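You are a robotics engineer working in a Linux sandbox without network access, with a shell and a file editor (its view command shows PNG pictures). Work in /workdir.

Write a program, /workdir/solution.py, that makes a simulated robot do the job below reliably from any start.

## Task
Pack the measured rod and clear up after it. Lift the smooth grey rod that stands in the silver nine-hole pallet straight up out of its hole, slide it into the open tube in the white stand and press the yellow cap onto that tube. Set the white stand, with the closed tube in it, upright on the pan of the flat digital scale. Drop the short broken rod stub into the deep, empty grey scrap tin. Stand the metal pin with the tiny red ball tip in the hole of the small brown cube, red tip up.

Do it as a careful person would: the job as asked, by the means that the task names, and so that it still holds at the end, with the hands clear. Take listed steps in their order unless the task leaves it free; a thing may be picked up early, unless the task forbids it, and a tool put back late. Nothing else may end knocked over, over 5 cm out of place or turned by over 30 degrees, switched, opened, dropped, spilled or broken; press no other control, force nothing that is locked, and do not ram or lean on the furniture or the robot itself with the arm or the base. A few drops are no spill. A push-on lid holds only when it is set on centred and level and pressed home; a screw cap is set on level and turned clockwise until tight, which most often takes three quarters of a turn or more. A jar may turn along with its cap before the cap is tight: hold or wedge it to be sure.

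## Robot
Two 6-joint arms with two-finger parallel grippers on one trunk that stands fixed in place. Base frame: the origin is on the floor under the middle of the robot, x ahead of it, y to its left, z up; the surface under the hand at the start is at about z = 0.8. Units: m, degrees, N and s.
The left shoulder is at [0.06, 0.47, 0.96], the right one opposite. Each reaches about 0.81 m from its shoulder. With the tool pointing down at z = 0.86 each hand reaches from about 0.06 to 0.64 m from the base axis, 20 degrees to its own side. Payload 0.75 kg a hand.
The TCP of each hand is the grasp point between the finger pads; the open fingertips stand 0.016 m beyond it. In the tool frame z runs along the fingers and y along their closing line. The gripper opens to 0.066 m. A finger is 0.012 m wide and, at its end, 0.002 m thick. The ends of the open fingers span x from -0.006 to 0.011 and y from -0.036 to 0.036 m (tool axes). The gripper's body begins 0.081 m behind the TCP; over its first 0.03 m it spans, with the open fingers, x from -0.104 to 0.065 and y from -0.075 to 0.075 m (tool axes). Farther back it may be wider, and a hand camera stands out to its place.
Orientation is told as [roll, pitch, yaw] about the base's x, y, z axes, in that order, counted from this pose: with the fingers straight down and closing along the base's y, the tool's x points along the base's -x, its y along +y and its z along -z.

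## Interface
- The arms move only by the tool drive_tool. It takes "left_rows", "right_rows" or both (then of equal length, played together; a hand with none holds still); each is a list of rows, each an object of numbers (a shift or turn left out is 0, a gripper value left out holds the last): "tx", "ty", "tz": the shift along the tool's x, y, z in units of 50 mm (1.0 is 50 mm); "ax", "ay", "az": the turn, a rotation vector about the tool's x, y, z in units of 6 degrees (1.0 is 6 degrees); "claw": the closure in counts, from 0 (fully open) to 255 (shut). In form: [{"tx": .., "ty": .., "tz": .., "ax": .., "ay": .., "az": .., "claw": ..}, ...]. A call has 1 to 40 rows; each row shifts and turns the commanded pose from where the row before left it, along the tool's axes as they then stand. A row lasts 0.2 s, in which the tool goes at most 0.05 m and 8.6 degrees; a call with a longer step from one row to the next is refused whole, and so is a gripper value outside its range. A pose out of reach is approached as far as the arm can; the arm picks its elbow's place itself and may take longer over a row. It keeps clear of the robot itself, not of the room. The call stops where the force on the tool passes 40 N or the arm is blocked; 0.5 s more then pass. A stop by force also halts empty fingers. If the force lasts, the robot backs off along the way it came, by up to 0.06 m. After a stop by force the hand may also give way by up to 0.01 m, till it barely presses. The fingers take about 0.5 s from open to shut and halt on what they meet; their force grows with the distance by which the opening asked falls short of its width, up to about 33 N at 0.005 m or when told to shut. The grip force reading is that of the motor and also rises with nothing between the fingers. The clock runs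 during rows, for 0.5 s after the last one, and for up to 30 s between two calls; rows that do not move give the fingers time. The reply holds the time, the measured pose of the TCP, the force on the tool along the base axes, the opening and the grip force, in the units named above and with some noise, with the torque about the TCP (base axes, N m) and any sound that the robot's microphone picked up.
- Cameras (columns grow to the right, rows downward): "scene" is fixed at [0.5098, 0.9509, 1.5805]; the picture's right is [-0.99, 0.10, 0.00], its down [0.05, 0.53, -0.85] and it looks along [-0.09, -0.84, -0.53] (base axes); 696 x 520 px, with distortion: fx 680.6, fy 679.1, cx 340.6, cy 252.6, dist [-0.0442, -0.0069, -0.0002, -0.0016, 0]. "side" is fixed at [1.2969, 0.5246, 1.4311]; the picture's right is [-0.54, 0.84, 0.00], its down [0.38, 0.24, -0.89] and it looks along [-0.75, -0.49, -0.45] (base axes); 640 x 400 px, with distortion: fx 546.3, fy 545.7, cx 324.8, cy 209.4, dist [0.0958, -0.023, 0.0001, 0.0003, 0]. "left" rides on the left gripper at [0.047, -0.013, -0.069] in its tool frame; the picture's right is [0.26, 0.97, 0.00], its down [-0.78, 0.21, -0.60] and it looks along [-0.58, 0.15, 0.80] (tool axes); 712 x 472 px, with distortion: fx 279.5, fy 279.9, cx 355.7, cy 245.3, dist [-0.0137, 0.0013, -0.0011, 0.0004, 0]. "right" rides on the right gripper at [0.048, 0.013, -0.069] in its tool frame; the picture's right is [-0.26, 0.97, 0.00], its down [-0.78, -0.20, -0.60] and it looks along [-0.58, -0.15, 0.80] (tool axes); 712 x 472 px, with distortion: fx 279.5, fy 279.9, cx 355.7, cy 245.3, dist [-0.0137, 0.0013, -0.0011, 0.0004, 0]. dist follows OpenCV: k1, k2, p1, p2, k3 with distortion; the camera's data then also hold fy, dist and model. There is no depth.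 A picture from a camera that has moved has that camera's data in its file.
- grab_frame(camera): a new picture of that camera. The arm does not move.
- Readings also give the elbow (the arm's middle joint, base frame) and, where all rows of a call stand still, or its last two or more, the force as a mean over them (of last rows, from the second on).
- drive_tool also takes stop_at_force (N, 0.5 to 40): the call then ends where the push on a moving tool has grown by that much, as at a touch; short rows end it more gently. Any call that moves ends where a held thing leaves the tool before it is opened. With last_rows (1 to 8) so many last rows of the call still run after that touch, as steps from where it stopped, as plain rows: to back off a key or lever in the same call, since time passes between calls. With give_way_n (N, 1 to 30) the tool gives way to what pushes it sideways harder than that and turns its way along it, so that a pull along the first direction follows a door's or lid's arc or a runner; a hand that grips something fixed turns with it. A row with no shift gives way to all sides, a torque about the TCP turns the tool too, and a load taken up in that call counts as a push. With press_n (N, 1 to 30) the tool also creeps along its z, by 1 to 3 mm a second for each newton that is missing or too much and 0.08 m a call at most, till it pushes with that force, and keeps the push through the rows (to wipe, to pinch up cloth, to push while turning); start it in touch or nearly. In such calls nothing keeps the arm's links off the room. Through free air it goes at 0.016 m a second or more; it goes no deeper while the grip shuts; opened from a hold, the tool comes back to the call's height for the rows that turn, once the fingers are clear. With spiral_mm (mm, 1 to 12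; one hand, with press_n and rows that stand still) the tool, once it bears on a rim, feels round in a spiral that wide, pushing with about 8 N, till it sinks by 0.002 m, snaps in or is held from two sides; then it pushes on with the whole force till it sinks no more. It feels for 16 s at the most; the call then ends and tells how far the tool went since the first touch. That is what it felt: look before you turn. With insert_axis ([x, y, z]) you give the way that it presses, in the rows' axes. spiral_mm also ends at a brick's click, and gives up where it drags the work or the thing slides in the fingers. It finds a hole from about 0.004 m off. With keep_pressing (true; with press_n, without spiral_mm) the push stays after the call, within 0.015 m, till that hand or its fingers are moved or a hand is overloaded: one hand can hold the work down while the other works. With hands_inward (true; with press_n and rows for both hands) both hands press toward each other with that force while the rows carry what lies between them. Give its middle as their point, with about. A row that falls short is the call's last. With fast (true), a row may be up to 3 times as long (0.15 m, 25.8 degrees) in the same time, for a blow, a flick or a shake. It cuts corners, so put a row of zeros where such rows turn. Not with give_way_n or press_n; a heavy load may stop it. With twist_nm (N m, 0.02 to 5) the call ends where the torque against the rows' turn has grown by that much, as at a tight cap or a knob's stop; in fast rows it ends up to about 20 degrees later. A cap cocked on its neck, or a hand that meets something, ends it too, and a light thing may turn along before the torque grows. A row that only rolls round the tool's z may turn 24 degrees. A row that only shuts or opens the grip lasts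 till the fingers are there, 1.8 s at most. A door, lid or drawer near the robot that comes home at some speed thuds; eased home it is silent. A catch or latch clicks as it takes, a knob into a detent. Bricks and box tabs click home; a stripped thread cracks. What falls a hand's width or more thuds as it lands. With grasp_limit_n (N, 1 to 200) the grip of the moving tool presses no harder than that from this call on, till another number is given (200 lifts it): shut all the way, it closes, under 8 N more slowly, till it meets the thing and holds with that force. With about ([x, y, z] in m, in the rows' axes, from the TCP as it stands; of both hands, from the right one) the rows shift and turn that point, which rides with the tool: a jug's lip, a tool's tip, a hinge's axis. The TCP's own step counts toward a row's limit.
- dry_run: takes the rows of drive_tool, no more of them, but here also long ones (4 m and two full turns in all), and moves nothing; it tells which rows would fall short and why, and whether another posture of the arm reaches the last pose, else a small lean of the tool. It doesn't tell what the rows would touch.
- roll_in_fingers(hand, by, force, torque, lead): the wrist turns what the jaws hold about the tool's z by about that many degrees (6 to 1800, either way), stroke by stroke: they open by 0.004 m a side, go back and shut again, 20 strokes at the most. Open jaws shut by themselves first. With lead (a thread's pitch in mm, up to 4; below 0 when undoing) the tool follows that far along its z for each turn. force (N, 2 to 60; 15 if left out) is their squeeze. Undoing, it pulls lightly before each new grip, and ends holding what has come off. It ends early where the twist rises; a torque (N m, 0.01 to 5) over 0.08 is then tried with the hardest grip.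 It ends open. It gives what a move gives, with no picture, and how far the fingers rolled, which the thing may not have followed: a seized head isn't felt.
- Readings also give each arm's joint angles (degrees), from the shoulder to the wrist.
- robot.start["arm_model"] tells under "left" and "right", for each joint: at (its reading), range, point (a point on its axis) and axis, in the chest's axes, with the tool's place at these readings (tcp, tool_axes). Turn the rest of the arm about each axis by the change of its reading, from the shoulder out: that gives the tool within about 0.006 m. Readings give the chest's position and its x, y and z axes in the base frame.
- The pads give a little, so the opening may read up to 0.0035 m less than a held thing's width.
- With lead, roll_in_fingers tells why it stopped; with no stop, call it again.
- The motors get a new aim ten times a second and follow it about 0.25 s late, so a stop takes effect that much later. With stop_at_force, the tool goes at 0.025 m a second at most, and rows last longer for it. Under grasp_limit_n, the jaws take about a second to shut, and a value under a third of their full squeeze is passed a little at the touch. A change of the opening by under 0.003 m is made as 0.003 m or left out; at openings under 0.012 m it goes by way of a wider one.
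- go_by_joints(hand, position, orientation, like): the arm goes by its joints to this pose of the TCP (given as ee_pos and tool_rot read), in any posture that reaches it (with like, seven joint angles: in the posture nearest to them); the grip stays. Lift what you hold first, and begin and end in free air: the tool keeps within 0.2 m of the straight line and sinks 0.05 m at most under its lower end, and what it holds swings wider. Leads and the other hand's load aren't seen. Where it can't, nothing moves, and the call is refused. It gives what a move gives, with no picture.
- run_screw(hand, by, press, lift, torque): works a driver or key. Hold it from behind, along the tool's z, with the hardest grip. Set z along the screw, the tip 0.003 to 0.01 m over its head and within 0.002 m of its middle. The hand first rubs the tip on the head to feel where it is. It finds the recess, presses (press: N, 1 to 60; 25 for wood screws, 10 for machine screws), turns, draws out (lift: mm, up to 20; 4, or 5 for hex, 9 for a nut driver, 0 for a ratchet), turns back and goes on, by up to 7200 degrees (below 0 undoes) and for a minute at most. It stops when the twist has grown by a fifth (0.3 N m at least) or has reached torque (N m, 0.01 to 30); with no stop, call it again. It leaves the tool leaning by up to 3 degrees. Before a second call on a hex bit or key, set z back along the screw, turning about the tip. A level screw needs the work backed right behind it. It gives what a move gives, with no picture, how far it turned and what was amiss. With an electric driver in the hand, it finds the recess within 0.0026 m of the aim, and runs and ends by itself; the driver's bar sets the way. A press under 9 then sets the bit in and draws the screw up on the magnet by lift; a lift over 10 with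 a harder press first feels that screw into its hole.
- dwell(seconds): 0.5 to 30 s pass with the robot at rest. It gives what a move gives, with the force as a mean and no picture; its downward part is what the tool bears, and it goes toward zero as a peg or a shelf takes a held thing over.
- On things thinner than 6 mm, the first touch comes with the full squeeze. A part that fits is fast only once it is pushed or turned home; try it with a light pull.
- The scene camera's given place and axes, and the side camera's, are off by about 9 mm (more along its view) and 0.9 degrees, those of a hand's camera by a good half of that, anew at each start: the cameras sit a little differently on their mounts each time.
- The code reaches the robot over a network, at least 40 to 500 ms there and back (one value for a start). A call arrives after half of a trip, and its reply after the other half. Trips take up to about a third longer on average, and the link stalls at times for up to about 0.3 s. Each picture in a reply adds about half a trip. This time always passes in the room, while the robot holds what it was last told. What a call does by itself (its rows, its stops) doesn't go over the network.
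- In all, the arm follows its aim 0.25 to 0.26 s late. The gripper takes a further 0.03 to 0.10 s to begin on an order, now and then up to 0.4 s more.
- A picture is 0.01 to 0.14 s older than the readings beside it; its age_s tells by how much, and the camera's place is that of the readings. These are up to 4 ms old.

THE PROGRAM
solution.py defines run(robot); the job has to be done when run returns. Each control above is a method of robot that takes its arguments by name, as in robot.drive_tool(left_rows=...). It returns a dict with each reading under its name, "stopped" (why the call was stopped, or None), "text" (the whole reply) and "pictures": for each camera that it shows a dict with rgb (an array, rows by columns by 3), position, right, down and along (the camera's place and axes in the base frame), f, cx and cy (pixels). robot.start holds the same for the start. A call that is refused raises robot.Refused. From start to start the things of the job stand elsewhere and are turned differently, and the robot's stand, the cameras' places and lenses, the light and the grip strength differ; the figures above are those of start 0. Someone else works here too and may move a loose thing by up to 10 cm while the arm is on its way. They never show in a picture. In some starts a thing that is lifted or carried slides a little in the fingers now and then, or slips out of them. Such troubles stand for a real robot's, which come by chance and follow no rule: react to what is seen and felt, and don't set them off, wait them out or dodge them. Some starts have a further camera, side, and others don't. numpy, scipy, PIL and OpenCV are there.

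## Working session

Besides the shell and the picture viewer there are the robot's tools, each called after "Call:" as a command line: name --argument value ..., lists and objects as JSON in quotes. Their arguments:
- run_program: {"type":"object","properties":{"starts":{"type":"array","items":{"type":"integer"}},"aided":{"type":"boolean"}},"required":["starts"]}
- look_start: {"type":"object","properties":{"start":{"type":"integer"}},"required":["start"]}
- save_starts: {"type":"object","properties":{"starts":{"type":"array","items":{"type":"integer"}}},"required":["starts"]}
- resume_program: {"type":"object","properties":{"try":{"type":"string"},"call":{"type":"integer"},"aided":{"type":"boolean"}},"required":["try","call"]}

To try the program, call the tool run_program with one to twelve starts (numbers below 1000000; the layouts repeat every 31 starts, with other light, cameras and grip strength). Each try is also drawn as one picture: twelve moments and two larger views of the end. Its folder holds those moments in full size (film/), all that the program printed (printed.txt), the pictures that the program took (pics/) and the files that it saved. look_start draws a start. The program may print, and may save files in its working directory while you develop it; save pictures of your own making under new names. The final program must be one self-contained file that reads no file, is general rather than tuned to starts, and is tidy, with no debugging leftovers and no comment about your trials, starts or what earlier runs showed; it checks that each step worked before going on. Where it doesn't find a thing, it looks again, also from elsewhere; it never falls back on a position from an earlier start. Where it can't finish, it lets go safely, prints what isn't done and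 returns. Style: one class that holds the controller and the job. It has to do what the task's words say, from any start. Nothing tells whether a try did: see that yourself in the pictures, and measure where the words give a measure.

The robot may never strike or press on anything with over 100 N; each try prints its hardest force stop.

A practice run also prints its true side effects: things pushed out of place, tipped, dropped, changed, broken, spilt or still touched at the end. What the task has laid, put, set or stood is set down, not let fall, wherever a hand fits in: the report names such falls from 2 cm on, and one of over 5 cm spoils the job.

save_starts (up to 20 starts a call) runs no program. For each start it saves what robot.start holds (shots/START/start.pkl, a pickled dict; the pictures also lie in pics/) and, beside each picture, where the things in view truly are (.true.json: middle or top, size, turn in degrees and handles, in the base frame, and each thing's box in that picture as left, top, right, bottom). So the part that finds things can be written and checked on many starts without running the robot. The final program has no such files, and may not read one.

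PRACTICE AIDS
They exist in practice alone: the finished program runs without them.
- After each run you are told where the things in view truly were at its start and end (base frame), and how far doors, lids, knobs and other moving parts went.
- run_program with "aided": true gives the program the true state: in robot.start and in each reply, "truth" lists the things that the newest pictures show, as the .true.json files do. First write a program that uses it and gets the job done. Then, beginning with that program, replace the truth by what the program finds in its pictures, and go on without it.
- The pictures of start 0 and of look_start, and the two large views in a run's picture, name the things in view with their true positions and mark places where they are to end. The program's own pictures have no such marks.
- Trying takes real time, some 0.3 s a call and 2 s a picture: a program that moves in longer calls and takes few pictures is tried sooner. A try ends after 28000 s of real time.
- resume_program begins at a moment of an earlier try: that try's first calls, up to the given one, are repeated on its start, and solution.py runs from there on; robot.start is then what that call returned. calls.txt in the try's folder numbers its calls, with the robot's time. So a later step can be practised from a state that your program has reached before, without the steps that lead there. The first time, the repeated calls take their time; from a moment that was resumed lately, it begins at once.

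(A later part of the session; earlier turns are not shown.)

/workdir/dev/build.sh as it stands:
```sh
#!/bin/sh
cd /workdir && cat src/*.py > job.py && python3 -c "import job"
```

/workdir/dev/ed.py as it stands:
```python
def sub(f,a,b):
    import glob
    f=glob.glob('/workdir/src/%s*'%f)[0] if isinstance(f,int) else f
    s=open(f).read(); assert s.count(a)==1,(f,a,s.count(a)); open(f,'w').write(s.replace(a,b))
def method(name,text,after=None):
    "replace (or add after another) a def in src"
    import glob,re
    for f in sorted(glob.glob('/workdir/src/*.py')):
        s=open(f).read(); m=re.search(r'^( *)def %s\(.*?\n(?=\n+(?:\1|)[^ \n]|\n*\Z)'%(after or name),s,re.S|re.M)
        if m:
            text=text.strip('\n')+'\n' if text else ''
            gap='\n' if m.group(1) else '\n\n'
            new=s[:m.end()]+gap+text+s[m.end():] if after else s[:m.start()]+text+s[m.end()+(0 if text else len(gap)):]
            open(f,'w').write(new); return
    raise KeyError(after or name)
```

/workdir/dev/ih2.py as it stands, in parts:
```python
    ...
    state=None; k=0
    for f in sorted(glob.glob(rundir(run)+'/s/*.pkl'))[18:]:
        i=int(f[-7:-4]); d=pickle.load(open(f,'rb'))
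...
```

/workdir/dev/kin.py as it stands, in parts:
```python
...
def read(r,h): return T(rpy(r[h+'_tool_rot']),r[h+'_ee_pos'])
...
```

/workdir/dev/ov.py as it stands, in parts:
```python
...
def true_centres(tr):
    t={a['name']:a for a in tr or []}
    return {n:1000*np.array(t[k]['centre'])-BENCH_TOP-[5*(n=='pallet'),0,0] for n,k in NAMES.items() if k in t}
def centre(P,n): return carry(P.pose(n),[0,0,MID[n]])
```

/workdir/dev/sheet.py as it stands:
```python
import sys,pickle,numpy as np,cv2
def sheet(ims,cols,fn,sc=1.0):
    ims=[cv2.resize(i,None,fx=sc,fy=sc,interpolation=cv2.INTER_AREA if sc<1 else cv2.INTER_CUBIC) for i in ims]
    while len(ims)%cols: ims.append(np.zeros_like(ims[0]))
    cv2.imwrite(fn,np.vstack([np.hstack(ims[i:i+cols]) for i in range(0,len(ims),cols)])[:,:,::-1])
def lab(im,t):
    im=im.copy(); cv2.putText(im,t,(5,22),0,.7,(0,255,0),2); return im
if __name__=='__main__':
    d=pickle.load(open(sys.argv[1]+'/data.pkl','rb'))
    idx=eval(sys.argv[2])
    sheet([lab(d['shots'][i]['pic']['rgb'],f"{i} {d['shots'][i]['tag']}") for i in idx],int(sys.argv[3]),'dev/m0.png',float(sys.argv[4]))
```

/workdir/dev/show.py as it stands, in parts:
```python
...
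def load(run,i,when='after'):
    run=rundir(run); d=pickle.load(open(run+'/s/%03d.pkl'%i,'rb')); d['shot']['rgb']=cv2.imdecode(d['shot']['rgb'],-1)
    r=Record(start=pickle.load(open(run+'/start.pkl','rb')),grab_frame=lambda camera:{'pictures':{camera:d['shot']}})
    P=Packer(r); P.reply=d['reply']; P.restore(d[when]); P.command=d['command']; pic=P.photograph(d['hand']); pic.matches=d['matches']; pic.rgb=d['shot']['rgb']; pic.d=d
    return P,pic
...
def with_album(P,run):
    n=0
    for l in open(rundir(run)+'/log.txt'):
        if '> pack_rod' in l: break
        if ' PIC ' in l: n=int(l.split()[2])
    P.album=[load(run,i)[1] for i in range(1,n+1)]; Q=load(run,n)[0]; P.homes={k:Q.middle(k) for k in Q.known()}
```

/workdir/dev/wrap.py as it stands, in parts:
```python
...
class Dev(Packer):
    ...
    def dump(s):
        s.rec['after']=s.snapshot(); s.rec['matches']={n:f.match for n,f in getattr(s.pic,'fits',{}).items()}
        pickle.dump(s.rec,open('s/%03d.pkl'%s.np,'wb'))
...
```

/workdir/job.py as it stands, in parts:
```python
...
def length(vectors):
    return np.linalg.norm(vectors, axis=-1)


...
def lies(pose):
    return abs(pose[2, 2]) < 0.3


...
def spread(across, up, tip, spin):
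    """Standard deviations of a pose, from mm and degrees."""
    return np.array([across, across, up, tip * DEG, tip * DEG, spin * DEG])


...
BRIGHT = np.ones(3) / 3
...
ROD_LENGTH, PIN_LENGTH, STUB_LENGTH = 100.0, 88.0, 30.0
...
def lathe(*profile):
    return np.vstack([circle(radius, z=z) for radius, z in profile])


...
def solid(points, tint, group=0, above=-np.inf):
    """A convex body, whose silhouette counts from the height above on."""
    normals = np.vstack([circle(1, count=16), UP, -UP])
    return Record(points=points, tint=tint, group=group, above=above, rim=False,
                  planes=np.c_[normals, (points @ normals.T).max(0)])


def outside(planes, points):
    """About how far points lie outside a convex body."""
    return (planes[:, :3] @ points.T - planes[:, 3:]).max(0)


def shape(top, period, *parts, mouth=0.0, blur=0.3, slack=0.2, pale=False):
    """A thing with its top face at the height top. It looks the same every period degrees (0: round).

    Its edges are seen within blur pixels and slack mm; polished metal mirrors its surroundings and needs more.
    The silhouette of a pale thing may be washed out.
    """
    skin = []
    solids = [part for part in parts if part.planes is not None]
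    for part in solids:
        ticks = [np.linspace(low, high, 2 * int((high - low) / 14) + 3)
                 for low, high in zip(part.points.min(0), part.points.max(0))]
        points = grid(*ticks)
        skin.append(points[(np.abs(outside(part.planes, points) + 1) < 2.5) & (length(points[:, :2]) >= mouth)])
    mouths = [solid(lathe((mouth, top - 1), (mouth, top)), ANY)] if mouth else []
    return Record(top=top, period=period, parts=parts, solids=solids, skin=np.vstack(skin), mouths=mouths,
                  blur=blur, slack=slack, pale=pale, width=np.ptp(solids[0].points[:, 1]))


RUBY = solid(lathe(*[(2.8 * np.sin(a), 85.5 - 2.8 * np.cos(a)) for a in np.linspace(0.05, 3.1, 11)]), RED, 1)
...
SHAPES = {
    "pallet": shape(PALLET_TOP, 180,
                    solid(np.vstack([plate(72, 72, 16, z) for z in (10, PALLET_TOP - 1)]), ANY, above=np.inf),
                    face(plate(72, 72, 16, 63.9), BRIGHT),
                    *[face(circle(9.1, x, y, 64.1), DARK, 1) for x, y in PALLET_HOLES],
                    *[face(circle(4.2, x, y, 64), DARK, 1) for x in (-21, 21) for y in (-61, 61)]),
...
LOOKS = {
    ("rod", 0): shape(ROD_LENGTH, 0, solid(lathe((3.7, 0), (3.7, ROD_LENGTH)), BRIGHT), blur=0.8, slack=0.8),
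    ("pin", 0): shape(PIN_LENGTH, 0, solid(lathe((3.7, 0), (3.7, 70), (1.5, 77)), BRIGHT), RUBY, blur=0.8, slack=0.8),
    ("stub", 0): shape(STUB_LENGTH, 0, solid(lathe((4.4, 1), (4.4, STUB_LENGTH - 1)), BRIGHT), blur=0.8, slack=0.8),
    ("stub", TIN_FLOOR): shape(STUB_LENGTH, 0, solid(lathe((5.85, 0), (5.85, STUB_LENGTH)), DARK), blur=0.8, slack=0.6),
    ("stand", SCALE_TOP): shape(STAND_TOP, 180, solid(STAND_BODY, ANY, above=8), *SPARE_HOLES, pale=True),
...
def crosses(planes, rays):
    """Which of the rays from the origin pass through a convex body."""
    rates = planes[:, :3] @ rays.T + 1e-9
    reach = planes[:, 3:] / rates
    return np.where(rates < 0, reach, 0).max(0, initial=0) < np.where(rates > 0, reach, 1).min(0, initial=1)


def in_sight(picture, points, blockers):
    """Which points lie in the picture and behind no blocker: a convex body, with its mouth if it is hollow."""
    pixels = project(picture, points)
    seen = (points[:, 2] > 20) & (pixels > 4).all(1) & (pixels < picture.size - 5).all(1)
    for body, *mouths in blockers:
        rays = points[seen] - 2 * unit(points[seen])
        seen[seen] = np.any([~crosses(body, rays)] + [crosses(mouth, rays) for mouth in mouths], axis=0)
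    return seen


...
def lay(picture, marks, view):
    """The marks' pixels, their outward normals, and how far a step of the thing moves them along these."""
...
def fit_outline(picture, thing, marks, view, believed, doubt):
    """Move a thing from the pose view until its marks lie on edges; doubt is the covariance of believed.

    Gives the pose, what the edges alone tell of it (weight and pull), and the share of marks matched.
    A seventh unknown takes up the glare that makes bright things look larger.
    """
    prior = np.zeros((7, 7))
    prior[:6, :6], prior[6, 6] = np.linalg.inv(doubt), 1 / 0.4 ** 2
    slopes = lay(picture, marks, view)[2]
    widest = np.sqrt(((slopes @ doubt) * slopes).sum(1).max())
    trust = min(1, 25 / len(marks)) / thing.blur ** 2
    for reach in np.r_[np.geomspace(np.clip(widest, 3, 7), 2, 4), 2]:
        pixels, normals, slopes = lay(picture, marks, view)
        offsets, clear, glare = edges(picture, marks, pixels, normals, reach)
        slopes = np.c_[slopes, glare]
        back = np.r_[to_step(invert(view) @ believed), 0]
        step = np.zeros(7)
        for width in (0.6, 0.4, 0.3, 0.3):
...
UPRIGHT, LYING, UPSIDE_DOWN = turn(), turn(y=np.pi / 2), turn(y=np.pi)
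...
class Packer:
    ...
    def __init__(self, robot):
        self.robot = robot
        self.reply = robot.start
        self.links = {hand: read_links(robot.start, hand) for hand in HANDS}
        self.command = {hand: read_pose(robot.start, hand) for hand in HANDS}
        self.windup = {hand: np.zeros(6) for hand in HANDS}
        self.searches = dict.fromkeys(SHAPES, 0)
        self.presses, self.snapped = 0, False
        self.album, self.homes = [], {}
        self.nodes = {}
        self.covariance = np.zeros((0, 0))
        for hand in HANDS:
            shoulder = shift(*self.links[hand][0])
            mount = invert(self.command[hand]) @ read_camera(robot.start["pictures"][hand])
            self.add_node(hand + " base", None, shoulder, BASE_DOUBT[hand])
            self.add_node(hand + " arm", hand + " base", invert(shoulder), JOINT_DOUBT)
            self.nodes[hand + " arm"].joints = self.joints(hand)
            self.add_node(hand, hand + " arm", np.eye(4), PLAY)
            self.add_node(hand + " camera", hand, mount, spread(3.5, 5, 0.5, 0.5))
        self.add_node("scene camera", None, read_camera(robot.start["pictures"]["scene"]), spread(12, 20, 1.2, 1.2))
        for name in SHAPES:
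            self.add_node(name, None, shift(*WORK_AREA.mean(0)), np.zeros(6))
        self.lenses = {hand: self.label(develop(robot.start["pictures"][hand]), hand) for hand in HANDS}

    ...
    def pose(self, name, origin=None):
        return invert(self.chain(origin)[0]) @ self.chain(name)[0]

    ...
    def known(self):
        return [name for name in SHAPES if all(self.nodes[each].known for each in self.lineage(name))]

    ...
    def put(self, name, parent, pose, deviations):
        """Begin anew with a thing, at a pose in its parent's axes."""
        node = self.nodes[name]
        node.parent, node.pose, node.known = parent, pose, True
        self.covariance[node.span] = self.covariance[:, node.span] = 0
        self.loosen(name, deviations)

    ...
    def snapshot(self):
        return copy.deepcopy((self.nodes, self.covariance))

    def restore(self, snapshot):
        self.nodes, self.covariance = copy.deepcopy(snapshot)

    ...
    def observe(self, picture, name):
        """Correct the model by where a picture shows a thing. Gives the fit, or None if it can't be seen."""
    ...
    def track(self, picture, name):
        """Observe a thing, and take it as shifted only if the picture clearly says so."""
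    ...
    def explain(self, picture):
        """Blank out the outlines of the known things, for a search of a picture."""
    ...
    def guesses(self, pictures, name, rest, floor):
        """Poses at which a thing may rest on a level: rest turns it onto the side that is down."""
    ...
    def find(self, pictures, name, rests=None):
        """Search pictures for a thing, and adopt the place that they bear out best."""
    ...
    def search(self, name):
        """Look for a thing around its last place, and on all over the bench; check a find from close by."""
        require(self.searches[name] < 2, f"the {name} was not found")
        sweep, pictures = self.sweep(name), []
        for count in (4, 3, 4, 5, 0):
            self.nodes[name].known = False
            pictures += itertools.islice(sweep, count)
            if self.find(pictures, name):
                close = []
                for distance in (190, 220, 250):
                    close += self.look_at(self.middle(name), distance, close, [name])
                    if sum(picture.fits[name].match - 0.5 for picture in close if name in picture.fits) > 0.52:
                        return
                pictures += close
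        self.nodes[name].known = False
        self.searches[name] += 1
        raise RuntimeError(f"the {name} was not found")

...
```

View /workdir/dev/m0.png

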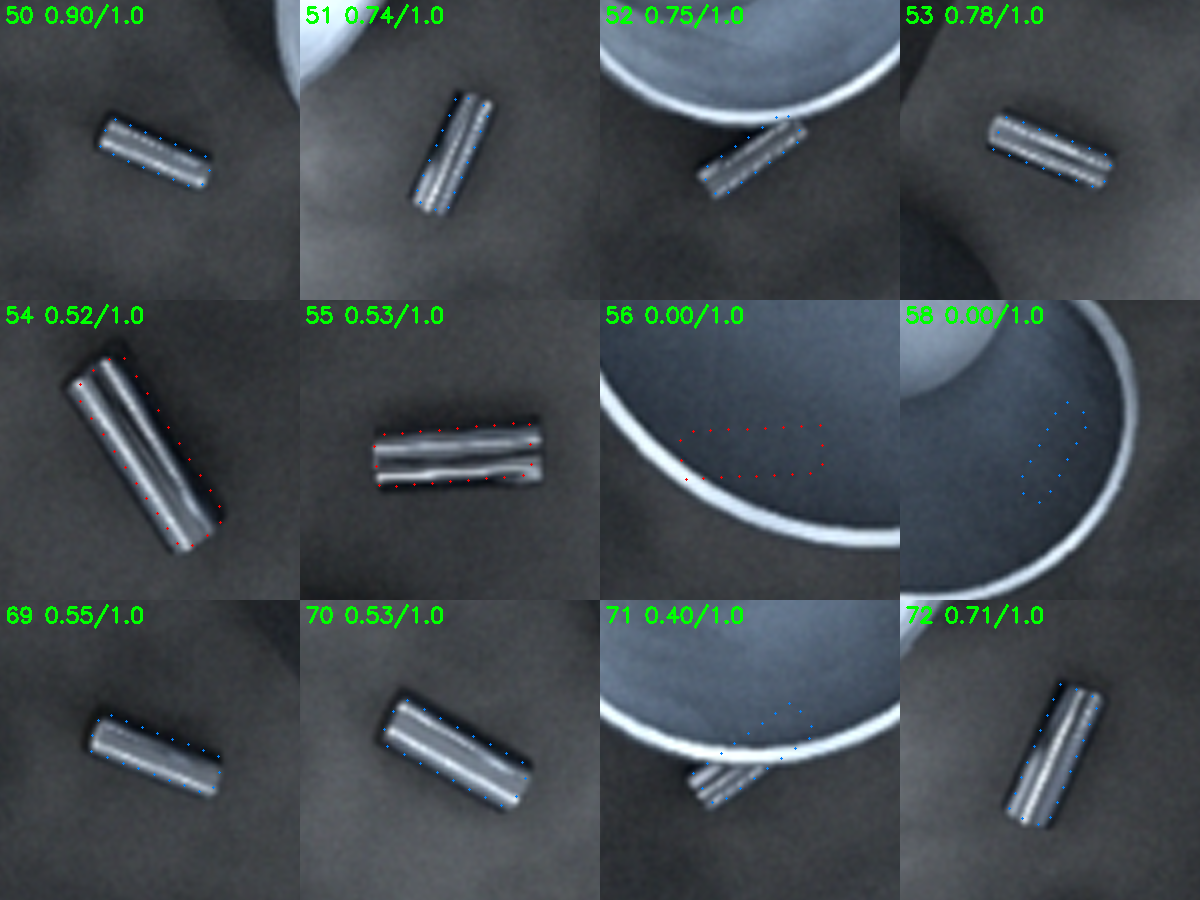

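```bash
cd /workdir/dev; cat > lying.py <<'E'
"collect pictures of lying polished things on the bench"
from show import *
import re,os
out=[]
for d in sorted(glob.glob('/workdir/runs/0[1-9]*_start*')):
    if not os.path.exists(d+'/log.txt') or not os.path.exists(d+'/s/001.pkl'): continue
    L=open(d+'/log.txt').read(); run=d.split('/')[-1].replace('start','')
    for name in ('stub','rod','pin'):
        if 'search '+name not in L: continue
        unknown=[]; seg=[]; T=None
        for f in sorted(glob.glob(d+'/s/*.pkl'))+[None]:
            if f:
                r=pickle.load(open(f,'rb')); N=r['after'][0]; n=N[name]; i=int(f[-7:-4])
                if 'scene camera' not in N and len(N)!=18 or r['hand']=='scene': continue
            if f and n.known and n.parent is None and lies(n.pose) and n.pose[2,3]<7.5: seg.append(i); T=n.pose; tr=true_centres(r['truth']).get(name) if name in true_centres(r['truth']) else None
            else:
                if seg and f and n.known and n.parent in HANDS: out.append((run,name,unknown+seg,T)); print(run,name,unknown,seg)
                if f and not n.known: unknown+=seg+[i]
                else: unknown=[]
                seg=[]
P,_=load('38_102',54,'before'); out.append(('38_102','stub',[50,51,52,53,54,55,69,70,72,98,99,117,118],P.pose('stub')))
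pickle.dump(out,open('lying.pkl','wb'))
E
./py lying.py | cut -c1-120; df -h /workdir | tail -1
```

```text
023_21 pin [94, 95, 96, 97] [98, 99, 100, 101, 102, 103]
023_23 pin [150, 151, 152, 153, 154, 155, 156, 157, 158, 159, 160] [161, 162, 163, 164, 165]
023_23 pin [] [167, 168, 169]
023_30 rod [22, 23, 24, 25] [26, 27, 28, 29, 30]
023_30 rod [] [46, 47, 48]
024_40 stub [48, 49, 50, 51] [52, 53, 54, 55, 56]
024_40 pin [104, 105, 106, 107, 108, 109, 110, 111, 112, 113] [114, 115, 116, 117, 118, 119, 120]
024_40 pin [] [143, 144, 145]
024_44 pin [57, 58, 59, 60, 61, 62, 63] [64, 65, 66, 67, 68]
024_44 pin [70, 71, 72, 73, 74, 75, 76, 77] [78, 79, 80, 81]
026_21 stub [1, 2, 3, 4, 5, 6, 7, 8, 9, 10, 11, 12, 13] [14, 15, 16, 17]
/dev/vda        252G   15G   68G  18% /
```

```bash
cd /workdir/dev; ./py - <<'E'
from ed import *
sub(30,'''    prior = np.zeros((7, 7))
    prior[:6, :6], prior[6, 6] = np.linalg.inv(doubt), 1 / 0.4 ** 2
    slopes = lay(picture, marks, view)[2]
''','''    prior = np.zeros((7, 7))
    prior[:6, :6], prior[6, 6] = np.linalg.inv(doubt), 1 / thing.glare ** 2
    slopes = lay(picture, marks, view)[2]
''')
sub(20,"blur=0.3, slack=0.2, pale=False):","blur=0.3, glare=0.4, slack=0.2, pale=False):")
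sub(20,"blur=blur, slack=slack,","blur=blur, glare=glare, slack=slack,")
E
./build.sh; cat > t.py <<'E'
from show import *
D=pickle.load(open('lying.pkl','rb')); rng=np.random.default_rng(0); C=[]
for run,name,I,T in D:
    if run=='026_21': continue
    for i in I:
        P,p=load(run,i)
        if 'scene camera' not in P.nodes: pass
        P.nodes[name].known=False; P.explain(p)
        fake=[g for g in P.guesses([p],name,LYING,0.0) if length((g-T)[:3,3]+(g-T)[:3,2]*SHAPES[name].top/2)>60][:2]
        C.append((run,name,i,P,p,T,fake,P.snapshot()))
def looks(r1,r2,**k):
    LOOKS['rod',0]=shape(ROD_LENGTH, 0, solid(lathe((r1, 0), (r1, ROD_LENGTH)), BRIGHT), **k)
    LOOKS['pin',0]=shape(PIN_LENGTH, 0, solid(lathe((r1, 0), (r1, 70), (1.5, 77)), BRIGHT), RUBY, **k)
    LOOKS['stub',0]=shape(STUB_LENGTH, 0, solid(lathe((r2, 1), (r2, STUB_LENGTH - 1)), BRIGHT), **k)
for r1,r2,k in [(3.7,4.4,dict(glare=.4)),(3.7,4.4,dict(glare=1.5)),(3.4,4.0,dict(glare=.4)),(3.4,4.0,dict(glare=1.5)),(3.1,3.7,dict(glare=.4)),(3.1,3.7,dict(glare=1.5)),(3.4,4.0,dict(glare=.4,slack=1.1))]:
    looks(r1,r2,**{**dict(blur=.8,slack=.8),**k}); M={n:[] for n in('stub','rod','pin')}; Fk={n:[] for n in M}
    for run,name,i,P,p,T,fake,S in C:
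        for j,g in enumerate([T]+fake):
            P.restore(S); P.put(name,None,g,spread(1.5,.2,.1,2)); f=P.observe(p,name)
            if f: (Fk if j else M)[name].append(f.match)
    print(r1,r2,k,' | '.join('%s n%d true %s false %s'%(n,len(M[n]),np.percentile(M[n],[10,25,50]).round(2),np.percentile(Fk[n],[50,90]).round(2)) for n in M),flush=True)
E
./py t.py
```

```text
3.7 4.4 {'glare': 0.4} stub n22 true [0.46 0.52 0.61] false [0.37 0.65] | rod n12 true [0.62 0.67 0.73] false [0.31 0.73] | pin n64 true [0.64 0.71 0.79] false [0.2  0.34]
3.7 4.4 {'glare': 1.5} stub n22 true [0.48 0.59 0.72] false [0.31 0.67] | rod n12 true [0.67 0.67 0.75] false [0.3  0.73] | pin n64 true [0.7  0.76 0.84] false [0.2  0.33]
3.4 4.0 {'glare': 0.4} stub n22 true [0.49 0.6  0.78] false [0.37 0.62] | rod n12 true [0.57 0.69 0.78] false [0.31 0.75] | pin n64 true [0.65 0.74 0.84] false [0.21 0.32]
3.4 4.0 {'glare': 1.5} stub n22 true [0.63 0.73 0.78] false [0.33 0.65] | rod n12 true [0.67 0.71 0.76] false [0.34 0.75] | pin n64 true [0.7  0.77 0.85] false [0.21 0.32]
3.1 3.7 {'glare': 0.4} stub n22 true [0.74 0.78 0.88] false [0.41 0.62] | rod n12 true [0.56 0.69 0.77] false [0.34 0.78] | pin n64 true [0.65 0.71 0.84] false [0.22 0.3 ]
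3.1 3.7 {'glare': 1.5} stub n22 true [0.71 0.74 0.81] false [0.37 0.65] | rod n12 true [0.65 0.71 0.77] false [0.34 0.76] | pin n64 true [0.67 0.74 0.85] false [0.22 0.32]
3.4 4.0 {'glare': 0.4, 'slack': 1.1} stub n22 true [0.55 0.6  0.79] false [0.42 0.66] | rod n12 true [0.57 0.69 0.8 ] false [0.33 0.76] | pin n64 true [0.71 0.75 0.84] false [0.22 0.34]
```

```bash
cd /workdir/dev; ./py - <<'E'
from ed import *
sub(30,"1 / thing.glare ** 2","1 / (2 * thing.slack) ** 2")
sub(30,"A seventh unknown takes up the glare that makes bright things look larger.","A seventh unknown takes up the glare or the mirroring that makes bright things look larger or smaller.")
sub(20,"blur=0.3, glare=0.4, slack=0.2, pale=False):","blur=0.3, slack=0.2, pale=False):")
sub(20,"blur=blur, glare=glare, slack=slack,","blur=blur, slack=slack,")
sub(20,"lathe((3.7, 0), (3.7, ROD_LENGTH))","lathe((3.3, 0), (3.3, ROD_LENGTH))")
sub(20,"lathe((3.7, 0), (3.7, 70), (1.5, 77))","lathe((3.3, 0), (3.3, 70), (1.5, 77))")
sub(20,"lathe((4.4, 1), (4.4, STUB_LENGTH - 1))","lathe((3.8, 1), (3.8, STUB_LENGTH - 1))")
method('retrace','''
    def retrace(self, pictures):
        """Find anew the large things that are missing from all of the pictures, since they may hide a small one."""
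        for name in self.known():
            matches = [picture.fits[name].match for picture in pictures if name in picture.fits]
            if SHAPES[name].width > 30 and len(matches) > 1 and max(matches) < 0.4:
                self.find(pictures, name)
''',after='sweep')
sub(50,'''            pictures += itertools.islice(sweep, count)
''','''            pictures += itertools.islice(sweep, count)
            self.retrace(pictures)
''')
E
./build.sh; cat > t.py <<'E'
from show import *
P,_=load('38_102',53); with_album(P,'38_102'); pics=[]
for i in range(50,54):
    p=load('38_102',i)[1]; p.fits={n:Record(match=m) for n,m in p.matches.items()}; pics.append(p)
P.retrace(pics); print(centre(P,'tin'),P.nodes['tin'].known); print(P.find(pics,'stub'),centre(P,'stub'))
for i in (54,55,56): f=P.track(load('38_102',i)[1],'stub'); print(f and f.match)
E
./py t.py; W=165 ./lg 38_103 236 345
```

```text
[432.33181253 202.09010429  38.02316254] True
True [391.65573139 138.47006331   5.98883   ]
0.6999999069230871
0.8043477089897223
0.0
236 . r 3 [450.8 -296.0 90.3] lag [-3.2 -1.0 -2.7] gap 25.8 Fz 5 miss [0.0 -0.1 -1.2] rot [0.2 0.1 0.2] 
236 < slide 1.2 
237 PIC 55 r pallet 0.89 pin 0.90 
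237 > slide right 3
238 . r 1 [450.6 -296.1 86.7] lag [-3.1 -1.1 -2.6] gap 25.8 Fz 4 miss [0.3 -0.0 -3.5] rot [0.2 -0.2 0.0] 
239 . r 2 [450.6 -295.9 84.0] lag [-3.0 -1.2 -2.7] gap 25.8 Fz 5 miss [0.2 -0.2 -0.9] rot [0.3 -0.2 0.1] 
239 < slide 0.9 
239 > slide right 1.5
240 . r 1 [450.2 -296.3 81.8] lag [-2.8 -0.9 -2.4] gap 25.8 Fz 5 miss [0.7 -0.1 -5.7] rot [0.3 -0.2 0.1] 
241 . r 1 [450.3 -296.1 80.3] lag [-2.6 -0.9 -2.4] gap 25.8 Fz 5 miss [0.5 -0.2 -4.2] rot [0.3 -0.2 0.1] 
242 . r 1 [450.3 -296.2 79.0] lag [-2.3 -0.7 -2.5] gap 25.8 Fz 5 miss [0.6 -0.1 -2.8] rot [0.3 -0.2 0.1] 
243 . r 1 [450.1 -296.2 78.2] lag [-1.8 -0.6 -3.2] gap 25.5 Fz 7 miss [0.8 -0.3 -2.0] rot [0.3 -0.3 0.1] 
244 . r 1 [450.2 -296.2 78.1] lag [-1.5 -0.4 -4.6] gap 25.5 Fz 7 miss [0.7 -0.2 -1.9] rot [0.3 -0.4 0.1] 
245 . r 1 [450.3 -296.1 78.1] lag [-1.2 -0.4 -6.1] gap 25.2 Fz 9 miss [0.6 -0.2 -1.9] rot [0.3 -0.4 -0.2] 
245 < slide 1.9 
246 . r 1 [450.4 -296.1 78.0] lag [0.9 0.8 4.1] gap 25.5 Fz 1 
247 . r 0 [451.5 -296.1 77.9] lag [-0.2 0.8 4.2] gap 8.7 Fz 1 
248 PIC 56 r pallet 0.88 pin 0.75 | pin in hand [35.7 -0.1 41.6] ax [49.7 0.1]
248 > lift right pin 8
248 > slide right 7
249 . r 1 [451.9 -295.1 79.2] lag [1.2 1.2 16.2] gap 8.7 Fz -7 miss [-0.9 -0.5 8.7] rot [-0.1 0.2 0.3] 
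250 . r 4 [451.5 -295.6 84.5] lag [1.3 1.2 17.9] gap 8.7 Fz -9 miss [-0.3 -0.4 3.4] rot [0.1 0.1 0.3] 
251 . r 2 [451.6 -295.6 87.3] lag [1.2 0.9 17.8] gap 8.7 Fz -8 miss [-0.5 -0.3 0.7] rot [-0.0 0.1 0.3] 
251 < slide 0.7 
252 PIC 57 r pallet 0.88 pin 0.75 | pin in hand [35.6 -0.2 41.6] ax [49.6 0.2]
252 < pick right 
252 JOINTS pick pin [ 38 36 80 -33 91 -44]
253 . r 36 [365.3 -218.5 126.8] lag [-2.6 0.2 -2.2] gap 8.7 Fz 4 
254 PIC 58 r pallet 0.83 cube 0.92 pin 0.73 | pin in hand [35.6 -0.1 41.7] ax [49.6 0.2]
254 > enter right pin
254 > steer right 1.5
255 . r 4 [363.7 -221.6 114.8] lag [-0.7 -0.5 11.1] gap 8.7 Fz -3 miss [0.3 -0.0 0.2] rot [-0.0 0.2 0.2] 
255 > slide right 3 10 1.5
256 . r 1 [363.7 -223.6 112.3] lag [-0.3 -0.6 11.0] gap 8.7 Fz -2 miss [-3.8 -4.0 -8.4] rot [-0.0 -0.0 0.3] 
257 . r 2 [364.0 -224.6 110.5] lag [-0.2 -1.2 10.3] gap 8.7 Fz -2 miss [-3.3 -3.2 -6.6] rot [0.0 -0.1 0.4] 
258 . r 2 [364.2 -225.4 108.9] lag [-0.2 -2.1 9.5] gap 8.7 Fz -1 miss [-3.0 -2.6 -5.0] rot [0.1 -0.3 0.3] 
259 . r 2 [363.4 -227.8 105.6] lag [0.7 -1.6 10.5] gap 8.7 Fz -2 miss [-0.4 -1.8 -1.7] rot [-0.1 -0.2 0.3] 
260 . r 1 [364.0 -229.3 104.9] lag [0.8 -1.2 9.8] gap 8.7 Fz -3 miss [0.4 -0.4 -1.0] rot [-0.1 -0.2 0.3] 
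260 < slide 0.8 
261 PIC 59 r pallet 0.93 cube 1.00 pin 0.84 | pin in hand [36.7 -0.1 49.7] ax [44.6 0.2]
261 > slide right 1.5 5 0.7
261 < slide 0.5 
261 > slide right 1.5 5 0.7
262 . r 1 [363.8 -230.5 102.7] lag [1.0 -1.2 10.6] gap 8.7 Fz -3 miss [-3.9 -3.1 -2.8] rot [-0.0 4.8 0.2] 
263 . r 1 [364.2 -232.6 101.2] lag [0.5 -0.9 11.7] gap 8.7 Fz -2 miss [-2.4 -1.4 -1.3] rot [-0.1 4.9 0.2] 
264 . r 1 [363.8 -233.9 101.0] lag [0.7 -1.0 11.2] gap 8.7 Fz -4 miss [-1.1 -1.0 -1.1] rot [-0.2 4.9 0.2] 
265 . r 1 [364.7 -234.3 100.8] lag [-0.1 -1.7 10.4] gap 8.7 Fz -3 miss [-1.6 0.0 -0.9] rot [-0.1 4.8 0.1] 
266 . r 1 [364.6 -235.6 99.3] lag [-0.5 -1.4 11.2] gap 8.7 Fz -3 miss [-0.3 0.8 0.6] rot [-0.1 4.9 0.2] 
266 < slide -0.6 
267 . r 15 [364.3 -222.1 97.7] lag [-2.1 1.8 1.2] gap 8.7 Fz 1 
267 > slide right 1.5 5 0.7
268 . r 1 [363.9 -222.1 96.0] lag [-2.2 1.4 -0.6] gap 8.7 Fz 3 miss [1.2 1.0 -5.9] rot [-0.1 0.1 -0.0] 
269 . r 1 [364.0 -221.5 95.1] lag [-2.3 1.5 -1.1] gap 8.7 Fz 3 miss [0.6 0.8 -4.9] rot [-0.1 0.1 -0.1] 
270 . r 1 [364.2 -221.2 94.7] lag [-2.7 1.6 -2.3] gap 8.7 Fz 7 miss [0.2 1.0 -4.6] rot [0.2 0.2 -0.0] 
271 . r 1 [364.3 -221.0 94.7] lag [-3.2 1.7 -3.7] gap 8.7 Fz 8 miss [-0.1 1.1 -4.6] rot [0.2 0.2 -0.2] 
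272 . r 1 [364.4 -220.9 94.5] lag [-3.8 1.8 -5.0] gap 8.7 Fz 8 miss [-0.4 1.3 -4.4] rot [0.3 0.3 -0.4] 
273 . r 1 [364.4 -220.7 94.5] lag [-4.6 1.7 -6.5] gap 8.7 Fz 11 miss [-0.7 1.3 -4.4] rot [0.4 0.3 -0.4] 
273 < slide 4.4 
274 PIC 60 r pallet 0.83 cube 0.96 pin 0.85 | pin in hand [36.9 -0.2 48.8] ax [45.4 0.2]
274 > slide right 7
275 . r 1 [363.4 -219.1 95.9] lag [-1.3 2.7 12.6] gap 8.7 Fz -5 miss [-1.3 -2.1 27.8] rot [-0.1 -0.3 0.1] 
276 . r 4 [363.1 -219.6 100.6] lag [-0.5 2.0 14.8] gap 8.7 Fz -9 miss [-0.7 -2.1 23.0] rot [-0.1 -0.4 0.5] 
277 . r 4 [363.0 -219.5 105.8] lag [0.3 1.1 16.6] gap 8.7 Fz -9 miss [-0.8 -2.2 17.8] rot [-0.1 -0.4 0.7] 
278 . r 4 [363.5 -219.8 113.4] lag [0.7 0.4 15.9] gap 8.7 Fz -9 miss [-0.8 -1.7 10.2] rot [-0.1 -0.5 0.8] 
279 . r 4 [363.8 -220.3 120.0] lag [0.9 0.3 16.3] gap 8.7 Fz -9 miss [-0.5 -1.0 3.6] rot [-0.2 -0.5 0.8] 
280 . r 2 [364.3 -220.5 121.8] lag [0.8 -0.1 17.4] gap 8.7 Fz -9 miss [-0.6 -0.6 1.9] rot [-0.2 -0.5 0.8] 
280 < slide 1.9 
281 PIC 61 r pallet 0.92 cube 0.92 pin 0.74 | pin in hand [34.3 -0.3 47.7] ax [43.4 0.2]
281 < enter False cpu 1.7
281 JOINTS enter pin [ 55 29 86 -35 95 138]
281 > enter right pin
281 > steer right 1.5
282 . r 4 [364.2 -223.2 120.2] lag [-1.0 -1.7 12.1] gap 8.7 Fz -2 miss [-0.1 -0.2 -1.6] rot [-0.1 0.1 0.1] 
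282 > slide right 3 10 1.5
283 . r 1 [363.8 -226.4 117.1] lag [-0.2 -0.8 12.5] gap 8.7 Fz -3 miss [-3.0 -3.7 -9.5] rot [-0.1 0.0 -0.1] 
284 . r 2 [363.9 -226.5 115.3] lag [0.1 -1.7 11.4] gap 8.7 Fz -2 miss [-3.1 -3.5 -7.7] rot [-0.0 -0.1 -0.0] 
285 . r 2 [364.5 -228.1 113.5] lag [-0.1 -1.5 10.6] gap 8.7 Fz -2 miss [-2.3 -2.0 -5.9] rot [0.1 -0.0 -0.0] 
286 . r 2 [364.1 -229.3 111.1] lag [0.3 -1.7 10.2] gap 8.7 Fz -1 miss [-1.3 -1.6 -3.6] rot [0.2 -0.1 -0.1] 
287 . r 2 [363.9 -231.2 108.5] lag [0.7 -1.3 10.2] gap 8.7 Fz -1 miss [0.4 -0.4 -1.0] rot [0.1 -0.0 -0.1] 
287 < slide 0.8 
288 PIC 62 r cube 0.99 pin 0.92 | pin in hand [35.4 -0.4 49.9] ax [43.6 0.2]
288 > slide right 1.5 5 0.7
289 . r 1 [363.9 -232.3 107.3] lag [0.7 -1.4 9.8] gap 8.7 Fz -1 miss [-2.2 -2.9 -3.9] rot [0.2 -0.2 -0.0] 
290 . r 1 [364.6 -233.7 106.6] lag [0.4 -1.1 9.6] gap 8.7 Fz -1 miss [-1.6 -1.4 -3.1] rot [0.1 -0.2 -0.2] 
291 . r 1 [364.4 -235.0 105.1] lag [0.5 -0.7 9.8] gap 8.7 Fz -1 miss [-0.5 -0.7 -1.6] rot [0.2 -0.2 -0.1] 
292 . r 1 [364.4 -235.1 105.0] lag [0.7 -1.4 8.7] gap 8.7 Fz -2 miss [-0.4 -0.7 -1.5] rot [0.2 -0.2 -0.1] 
293 . r 1 [364.9 -235.2 104.3] lag [0.3 -1.9 8.2] gap 8.7 Fz -0 miss [-0.9 -0.2 -0.8] rot [0.4 -0.3 -0.2] 
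294 . r 1 [364.8 -235.9 103.9] lag [0.2 -1.8 8.0] gap 8.7 Fz -1 miss [-0.3 0.2 -0.4] rot [0.4 -0.3 -0.2] 
294 < slide 0.4 
294 > slide right 1.5 5 0.7
295 . r 1 [364.9 -237.3 102.5] lag [0.1 -1.6 8.6] gap 8.7 Fz -1 miss [-2.6 -2.1 -4.0] rot [0.3 -0.3 -0.2] 
296 . r 1 [364.3 -238.3 101.0] lag [0.6 -1.5 8.9] gap 8.7 Fz -2 miss [-1.4 -1.8 -2.5] rot [0.3 -0.2 -0.2] 
297 . r 1 [365.3 -239.1 100.4] lag [-0.1 -1.6 8.4] gap 8.7 Fz -1 miss [-1.6 -0.5 -1.9] rot [0.3 -0.3 -0.3] 
298 . r 1 [365.3 -239.6 99.9] lag [-0.5 -2.1 7.7] gap 8.7 Fz -1 miss [-1.2 -0.2 -1.4] rot [0.3 -0.3 -0.3] 
299 . r 1 [364.8 -241.1 98.3] lag [-0.3 -1.5 8.2] gap 8.7 Fz 0 miss [0.3 0.4 0.2] rot [0.3 -0.3 -0.2] 
299 < slide -0.4 
300 . r 21 [364.0 -221.4 96.1] lag [-1.1 1.3 1.6] gap 8.7 Fz 0 
300 > slide right 1.5 5 0.7
301 . r 1 [364.4 -220.6 95.4] lag [-1.9 -0.1 -1.2] gap 8.7 Fz 4 miss [-0.1 0.3 -5.8] rot [-0.1 0.1 -0.0] 
302 . r 1 [364.6 -220.6 95.2] lag [-2.3 -0.1 -2.5] gap 8.7 Fz 7 miss [-0.2 0.6 -5.6] rot [0.0 0.2 0.1] 
303 . r 1 [364.8 -220.6 95.1] lag [-2.8 -0.2 -4.0] gap 8.7 Fz 10 miss [-0.4 1.0 -5.6] rot [0.2 0.3 0.1] 
304 . r 1 [365.0 -220.7 94.9] lag [-3.6 -0.1 -5.3] gap 8.7 Fz 12 miss [-0.6 1.4 -5.4] rot [0.4 0.4 -0.1] 
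305 . r 1 [365.0 -220.7 94.8] lag [-4.4 0.0 -6.7] gap 8.7 Fz 14 miss [-0.7 1.6 -5.3] rot [0.5 0.4 -0.3] 
305 < slide 5.4 
306 PIC 63 r pallet 0.83 cube 0.93 pin 0.82 | pin in hand [35.4 -0.5 50.3] ax [43.7 0.3]
306 > slide right 7
307 . r 1 [364.1 -221.0 95.3] lag [-1.2 3.3 13.4] gap 8.7 Fz -6 miss [0.2 -0.7 28.5] rot [-0.1 -0.2 -0.1] 
308 . r 4 [363.3 -220.2 99.7] lag [-0.0 2.5 16.0] gap 8.7 Fz -8 miss [-0.0 -1.8 24.1] rot [-0.4 -0.2 0.3] 
309 . r 4 [363.6 -219.7 106.2] lag [0.6 1.5 16.4] gap 8.7 Fz -9 miss [-0.6 -1.9 17.5] rot [-0.3 -0.3 0.4] 
310 . r 4 [363.5 -219.6 113.1] lag [1.4 0.6 16.5] gap 8.7 Fz -9 miss [-0.6 -2.0 10.7] rot [-0.3 -0.4 0.6] 
311 . r 4 [363.4 -220.1 119.9] lag [2.3 0.3 16.6] gap 8.7 Fz -8 miss [-0.2 -1.8 3.8] rot [-0.2 -0.5 0.6] 
312 . r 2 [363.9 -220.2 122.8] lag [2.5 -0.1 16.7] gap 8.7 Fz -9 miss [-0.3 -1.3 0.9] rot [-0.3 -0.5 0.7] 
312 < slide 0.9 
313 PIC 64 r pallet 0.93 cube 0.92 pin 0.76 | pin in hand [34.1 -0.6 49.5] ax [42.5 0.3]
313 < enter False cpu 1.8
313 JOINTS enter pin [ 55 29 87 -35 95 138]
313 > enter right pin
313 > steer right 1.5
314 . r 4 [365.2 -223.5 121.3] lag [0.1 -1.1 12.2] gap 8.7 Fz -3 miss [-0.7 0.7 -1.4] rot [0.1 -0.1 -0.2] 
314 > slide right 3 10 1.5
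315 . r 1 [365.4 -225.5 118.5] lag [0.3 -1.2 12.3] gap 8.7 Fz -3 miss [-4.8 -3.1 -9.7] rot [0.2 -0.2 -0.1] 
316 . r 2 [364.6 -226.4 116.3] lag [0.6 -1.8 11.9] gap 8.7 Fz -2 miss [-3.7 -3.3 -7.4] rot [0.2 -0.3 0.0] 
317 . r 2 [364.5 -228.1 114.0] lag [0.7 -1.7 11.6] gap 8.7 Fz -2 miss [-2.2 -2.3 -5.1] rot [0.0 -0.3 -0.1] 
318 . r 2 [365.3 -229.6 112.1] lag [0.0 -1.8 11.0] gap 8.7 Fz -2 miss [-1.9 -0.7 -3.3] rot [0.2 -0.4 -0.3] 
319 . r 2 [364.6 -231.2 109.9] lag [0.4 -1.8 10.6] gap 8.7 Fz -1 miss [-0.2 -0.3 -1.1] rot [0.1 -0.5 -0.1] 
319 < slide 1.1 
320 PIC 65 r cube 0.99 pin 0.92 | pin in hand [34.4 -0.7 50.3] ax [42.8 0.4]
320 > slide right 1.5 5 0.7
321 . r 1 [364.2 -232.4 108.3] lag [0.7 -1.8 10.5] gap 8.7 Fz -1 miss [-2.1 -2.7 -5.0] rot [0.1 -0.6 -0.1] 
322 . r 1 [364.5 -233.4 106.9] lag [0.7 -1.6 10.6] gap 8.7 Fz -1 miss [-1.6 -1.9 -3.6] rot [0.1 -0.7 -0.2] 
323 . r 1 [364.5 -233.4 106.4] lag [0.9 -2.5 9.9] gap 8.7 Fz -1 miss [-1.8 -1.9 -3.2] rot [0.2 -0.8 -0.2] 
324 . r 1 [365.2 -234.5 105.6] lag [0.3 -2.4 9.5] gap 8.7 Fz -1 miss [-1.6 -0.7 -2.4] rot [0.3 -0.9 -0.3] 
325 . r 1 [365.1 -235.4 105.0] lag [0.1 -2.3 8.9] gap 8.7 Fz -2 miss [-0.8 -0.1 -1.8] rot [0.3 -0.9 -0.3] 
326 . r 1 [364.6 -236.1 103.3] lag [0.4 -2.3 9.2] gap 8.7 Fz -2 miss [0.1 0.1 -0.1] rot [0.3 -0.8 -0.4] 
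326 < slide -0.0 
326 > slide right 1.5 5 0.7
327 . r 1 [364.5 -238.5 101.7] lag [0.5 -1.1 9.8] gap 8.7 Fz -2 miss [-1.3 -1.7 -3.5] rot [0.2 -0.7 -0.3] 
328 . r 1 [364.5 -238.7 101.2] lag [0.7 -1.6 8.9] gap 8.7 Fz -1 miss [-1.1 -1.6 -3.0] rot [0.2 -0.7 -0.3] 
329 . r 1 [364.2 -238.9 100.3] lag [1.2 -2.2 8.5] gap 8.7 Fz -2 miss [-0.9 -1.7 -2.1] rot [0.3 -0.8 -0.3] 
330 . r 1 [365.3 -240.5 99.3] lag [0.6 -1.6 8.3] gap 8.7 Fz -2 miss [-0.6 0.1 -1.2] rot [0.4 -0.9 -0.4] 
331 . r 1 [365.3 -241.1 98.5] lag [0.4 -1.4 8.3] gap 8.7 Fz -2 miss [-0.1 0.5 -0.4] rot [0.4 -0.9 -0.4] 
331 < slide 0.1 
332 . r 21 [364.4 -220.2 96.0] lag [-0.7 0.9 1.9] gap 8.7 Fz 1 
332 > slide right 1.5 5 0.7
333 . r 1 [364.7 -220.3 95.5] lag [-1.4 0.5 -1.1] gap 8.7 Fz 6 miss [-0.0 0.5 -6.3] rot [-0.2 0.1 -0.0] 
334 . r 1 [364.9 -220.2 95.4] lag [-1.8 0.4 -2.5] gap 8.7 Fz 6 miss [-0.3 0.7 -6.2] rot [-0.2 0.1 -0.1] 
335 . r 1 [365.1 -220.2 95.4] lag [-2.4 0.3 -4.0] gap 8.7 Fz 9 miss [-0.6 0.9 -6.2] rot [-0.1 0.1 -0.2] 
336 . r 1 [365.1 -220.1 95.3] lag [-3.0 0.1 -5.4] gap 8.7 Fz 11 miss [-0.7 1.0 -6.1] rot [0.1 0.2 -0.2] 
336 < slide 6.1 
337 PIC 66 r pallet 0.84 cube 0.71 pin 0.82 | pin in hand [34.3 -0.7 50.8] ax [42.8 0.4]
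337 > slide right 7
338 . r 1 [364.9 -220.3 95.4] lag [-0.4 3.2 14.8] gap 8.7 Fz -7 miss [-0.2 -0.2 28.1] rot [0.1 0.2 0.3] 
339 . r 4 [364.2 -219.5 100.2] lag [0.3 2.2 17.0] gap 8.7 Fz -9 miss [-0.5 -1.3 23.3] rot [0.1 0.3 0.6] 
340 . r 4 [364.6 -219.5 106.4] lag [0.4 1.7 17.8] gap 8.7 Fz -10 miss [-0.7 -1.0 17.2] rot [0.1 0.2 0.6] 
341 . r 4 [364.4 -219.0 114.0] lag [0.9 0.8 17.2] gap 8.7 Fz -9 miss [-0.9 -1.4 9.6] rot [0.1 0.1 0.8] 
342 . r 4 [364.6 -219.1 121.5] lag [1.1 0.1 16.6] gap 8.7 Fz -8 miss [-1.0 -1.2 2.1] rot [0.2 -0.0 0.7] 
343 . r 1 [364.5 -219.1 123.1] lag [1.4 -0.7 16.7] gap 8.7 Fz -10 miss [-1.0 -1.3 0.4] rot [0.1 0.1 0.8] 
343 < slide 0.4 
344 PIC 67 r pallet 0.93 cube 0.92 pin 0.86 | pin in hand [34.2 -0.8 50.8] ax [42.8 0.4]
344 < enter False cpu 1.7
344 JOINTS enter pin [ 55 29 86 -34 95 138]
344 SETBACK the pin did not get past the rim of the cube.
344 > stand_pin
345 . r 6 [362.7 -217.9 132.8] lag [-0.9 -0.2 12.2] gap 8.7 Fz -4 
```

```bash
cd /workdir/dev; ./py - <<'E'
from ed import *
sub(30,'''        seen[seen] = np.any([~crosses(body, rays)] + [crosses(mouth, rays) for mouth in mouths], axis=0)
''','''        within = [crosses(mouth, rays) & (outside(body, rays) < 0) for mouth in mouths]
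        seen[seen] = np.any([~crosses(body, rays), *within], axis=0)
''')
E
./build.sh; ./py show.py "38_103:58,59,60,61" 4 1.6 220,20,420,360; cp m0.png m1.png; ./py show.py "38_103:58,59,60,61" 4 1.6 220,20,420,360 raw; ./py - <<'E'
import cv2,numpy as np
cv2.imwrite('m0.png',np.vstack([cv2.imread('m1.png'),cv2.imread('m0.png')]))
E
W=165 ./lg 38_103 345 520 | grep 'PIC\|SETB'
```

```text
346 PIC 68 r pallet 0.93 cube 0.94 pin 0.64 | pin in hand [34.2 -0.8 51.0] ax [42.8 0.4]
353 PIC 69 r cube 0.98 pin 0.89 | pin in hand [34.2 -0.8 51.5] ax [42.7 0.4]
372 PIC 70 r cube 0.73 pin 0.72 | pin in hand [34.2 -0.9 51.8] ax [42.7 0.5]
379 PIC 71 r pallet 0.93 cube 0.93 pin 0.64 | pin in hand [34.2 -0.9 52.0] ax [42.6 0.5]
388 PIC 72 r cube 0.96 pin 0.86 | pin in hand [35.0 -0.9 53.6] ax [42.4 0.5]
408 PIC 73 r cube 0.67 pin 0.75 | pin in hand [34.8 -1.0 54.3] ax [42.3 0.5]
410 SETBACK the pin stuck in the cube.
412 PIC 74 r pallet 0.92 cube 0.91 pin 0.47 | pin in hand [34.8 -1.0 54.3] ax [42.3 0.5]
420 PIC 75 r cube 0.98 pin 0.90 | pin in hand [35.1 -1.0 54.2] ax [42.5 0.5]
439 PIC 76 r cube 0.70 pin 0.72 | pin in hand [35.1 -1.0 54.7] ax [42.4 0.6]
441 SETBACK the pin stuck in the cube.
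461 PIC 77 r scale 0.95 stand 0.97 tin 0.69 pin 0.86 
464 PIC 78 r pallet 0.64 scale 0.92 stand 0.98 cube 0.96 pin 0.93 
473 PIC 79 r scale 0.89 pin 0.99 
479 PIC 80 r scale 0.87 stand 0.94 pin 0.83 | pin in hand [26.7 -0.1 38.9] ax [35.2 0.0]
482 PIC 81 r scale 0.94 stand 0.98 pin 0.84 | pin in hand [26.6 -0.1 38.9] ax [35.2 0.1]
484 PIC 82 r cube 1.00 pin 0.71 | pin in hand [25.3 -0.1 43.1] ax [31.7 0.1]
490 PIC 83 r cube 0.81 pin 0.88 | pin in hand [25.4 -0.2 43.0] ax [32.2 0.1]
509 PIC 84 r cube 0.99 | pin in hand [25.4 -0.2 43.0] ax [32.2 0.1]
518 PIC 85 r cube 0.99 pin 0.78 
520 PIC 86 r scale 1.00 stand 1.00 tube 0.89 cap 0.90 
```

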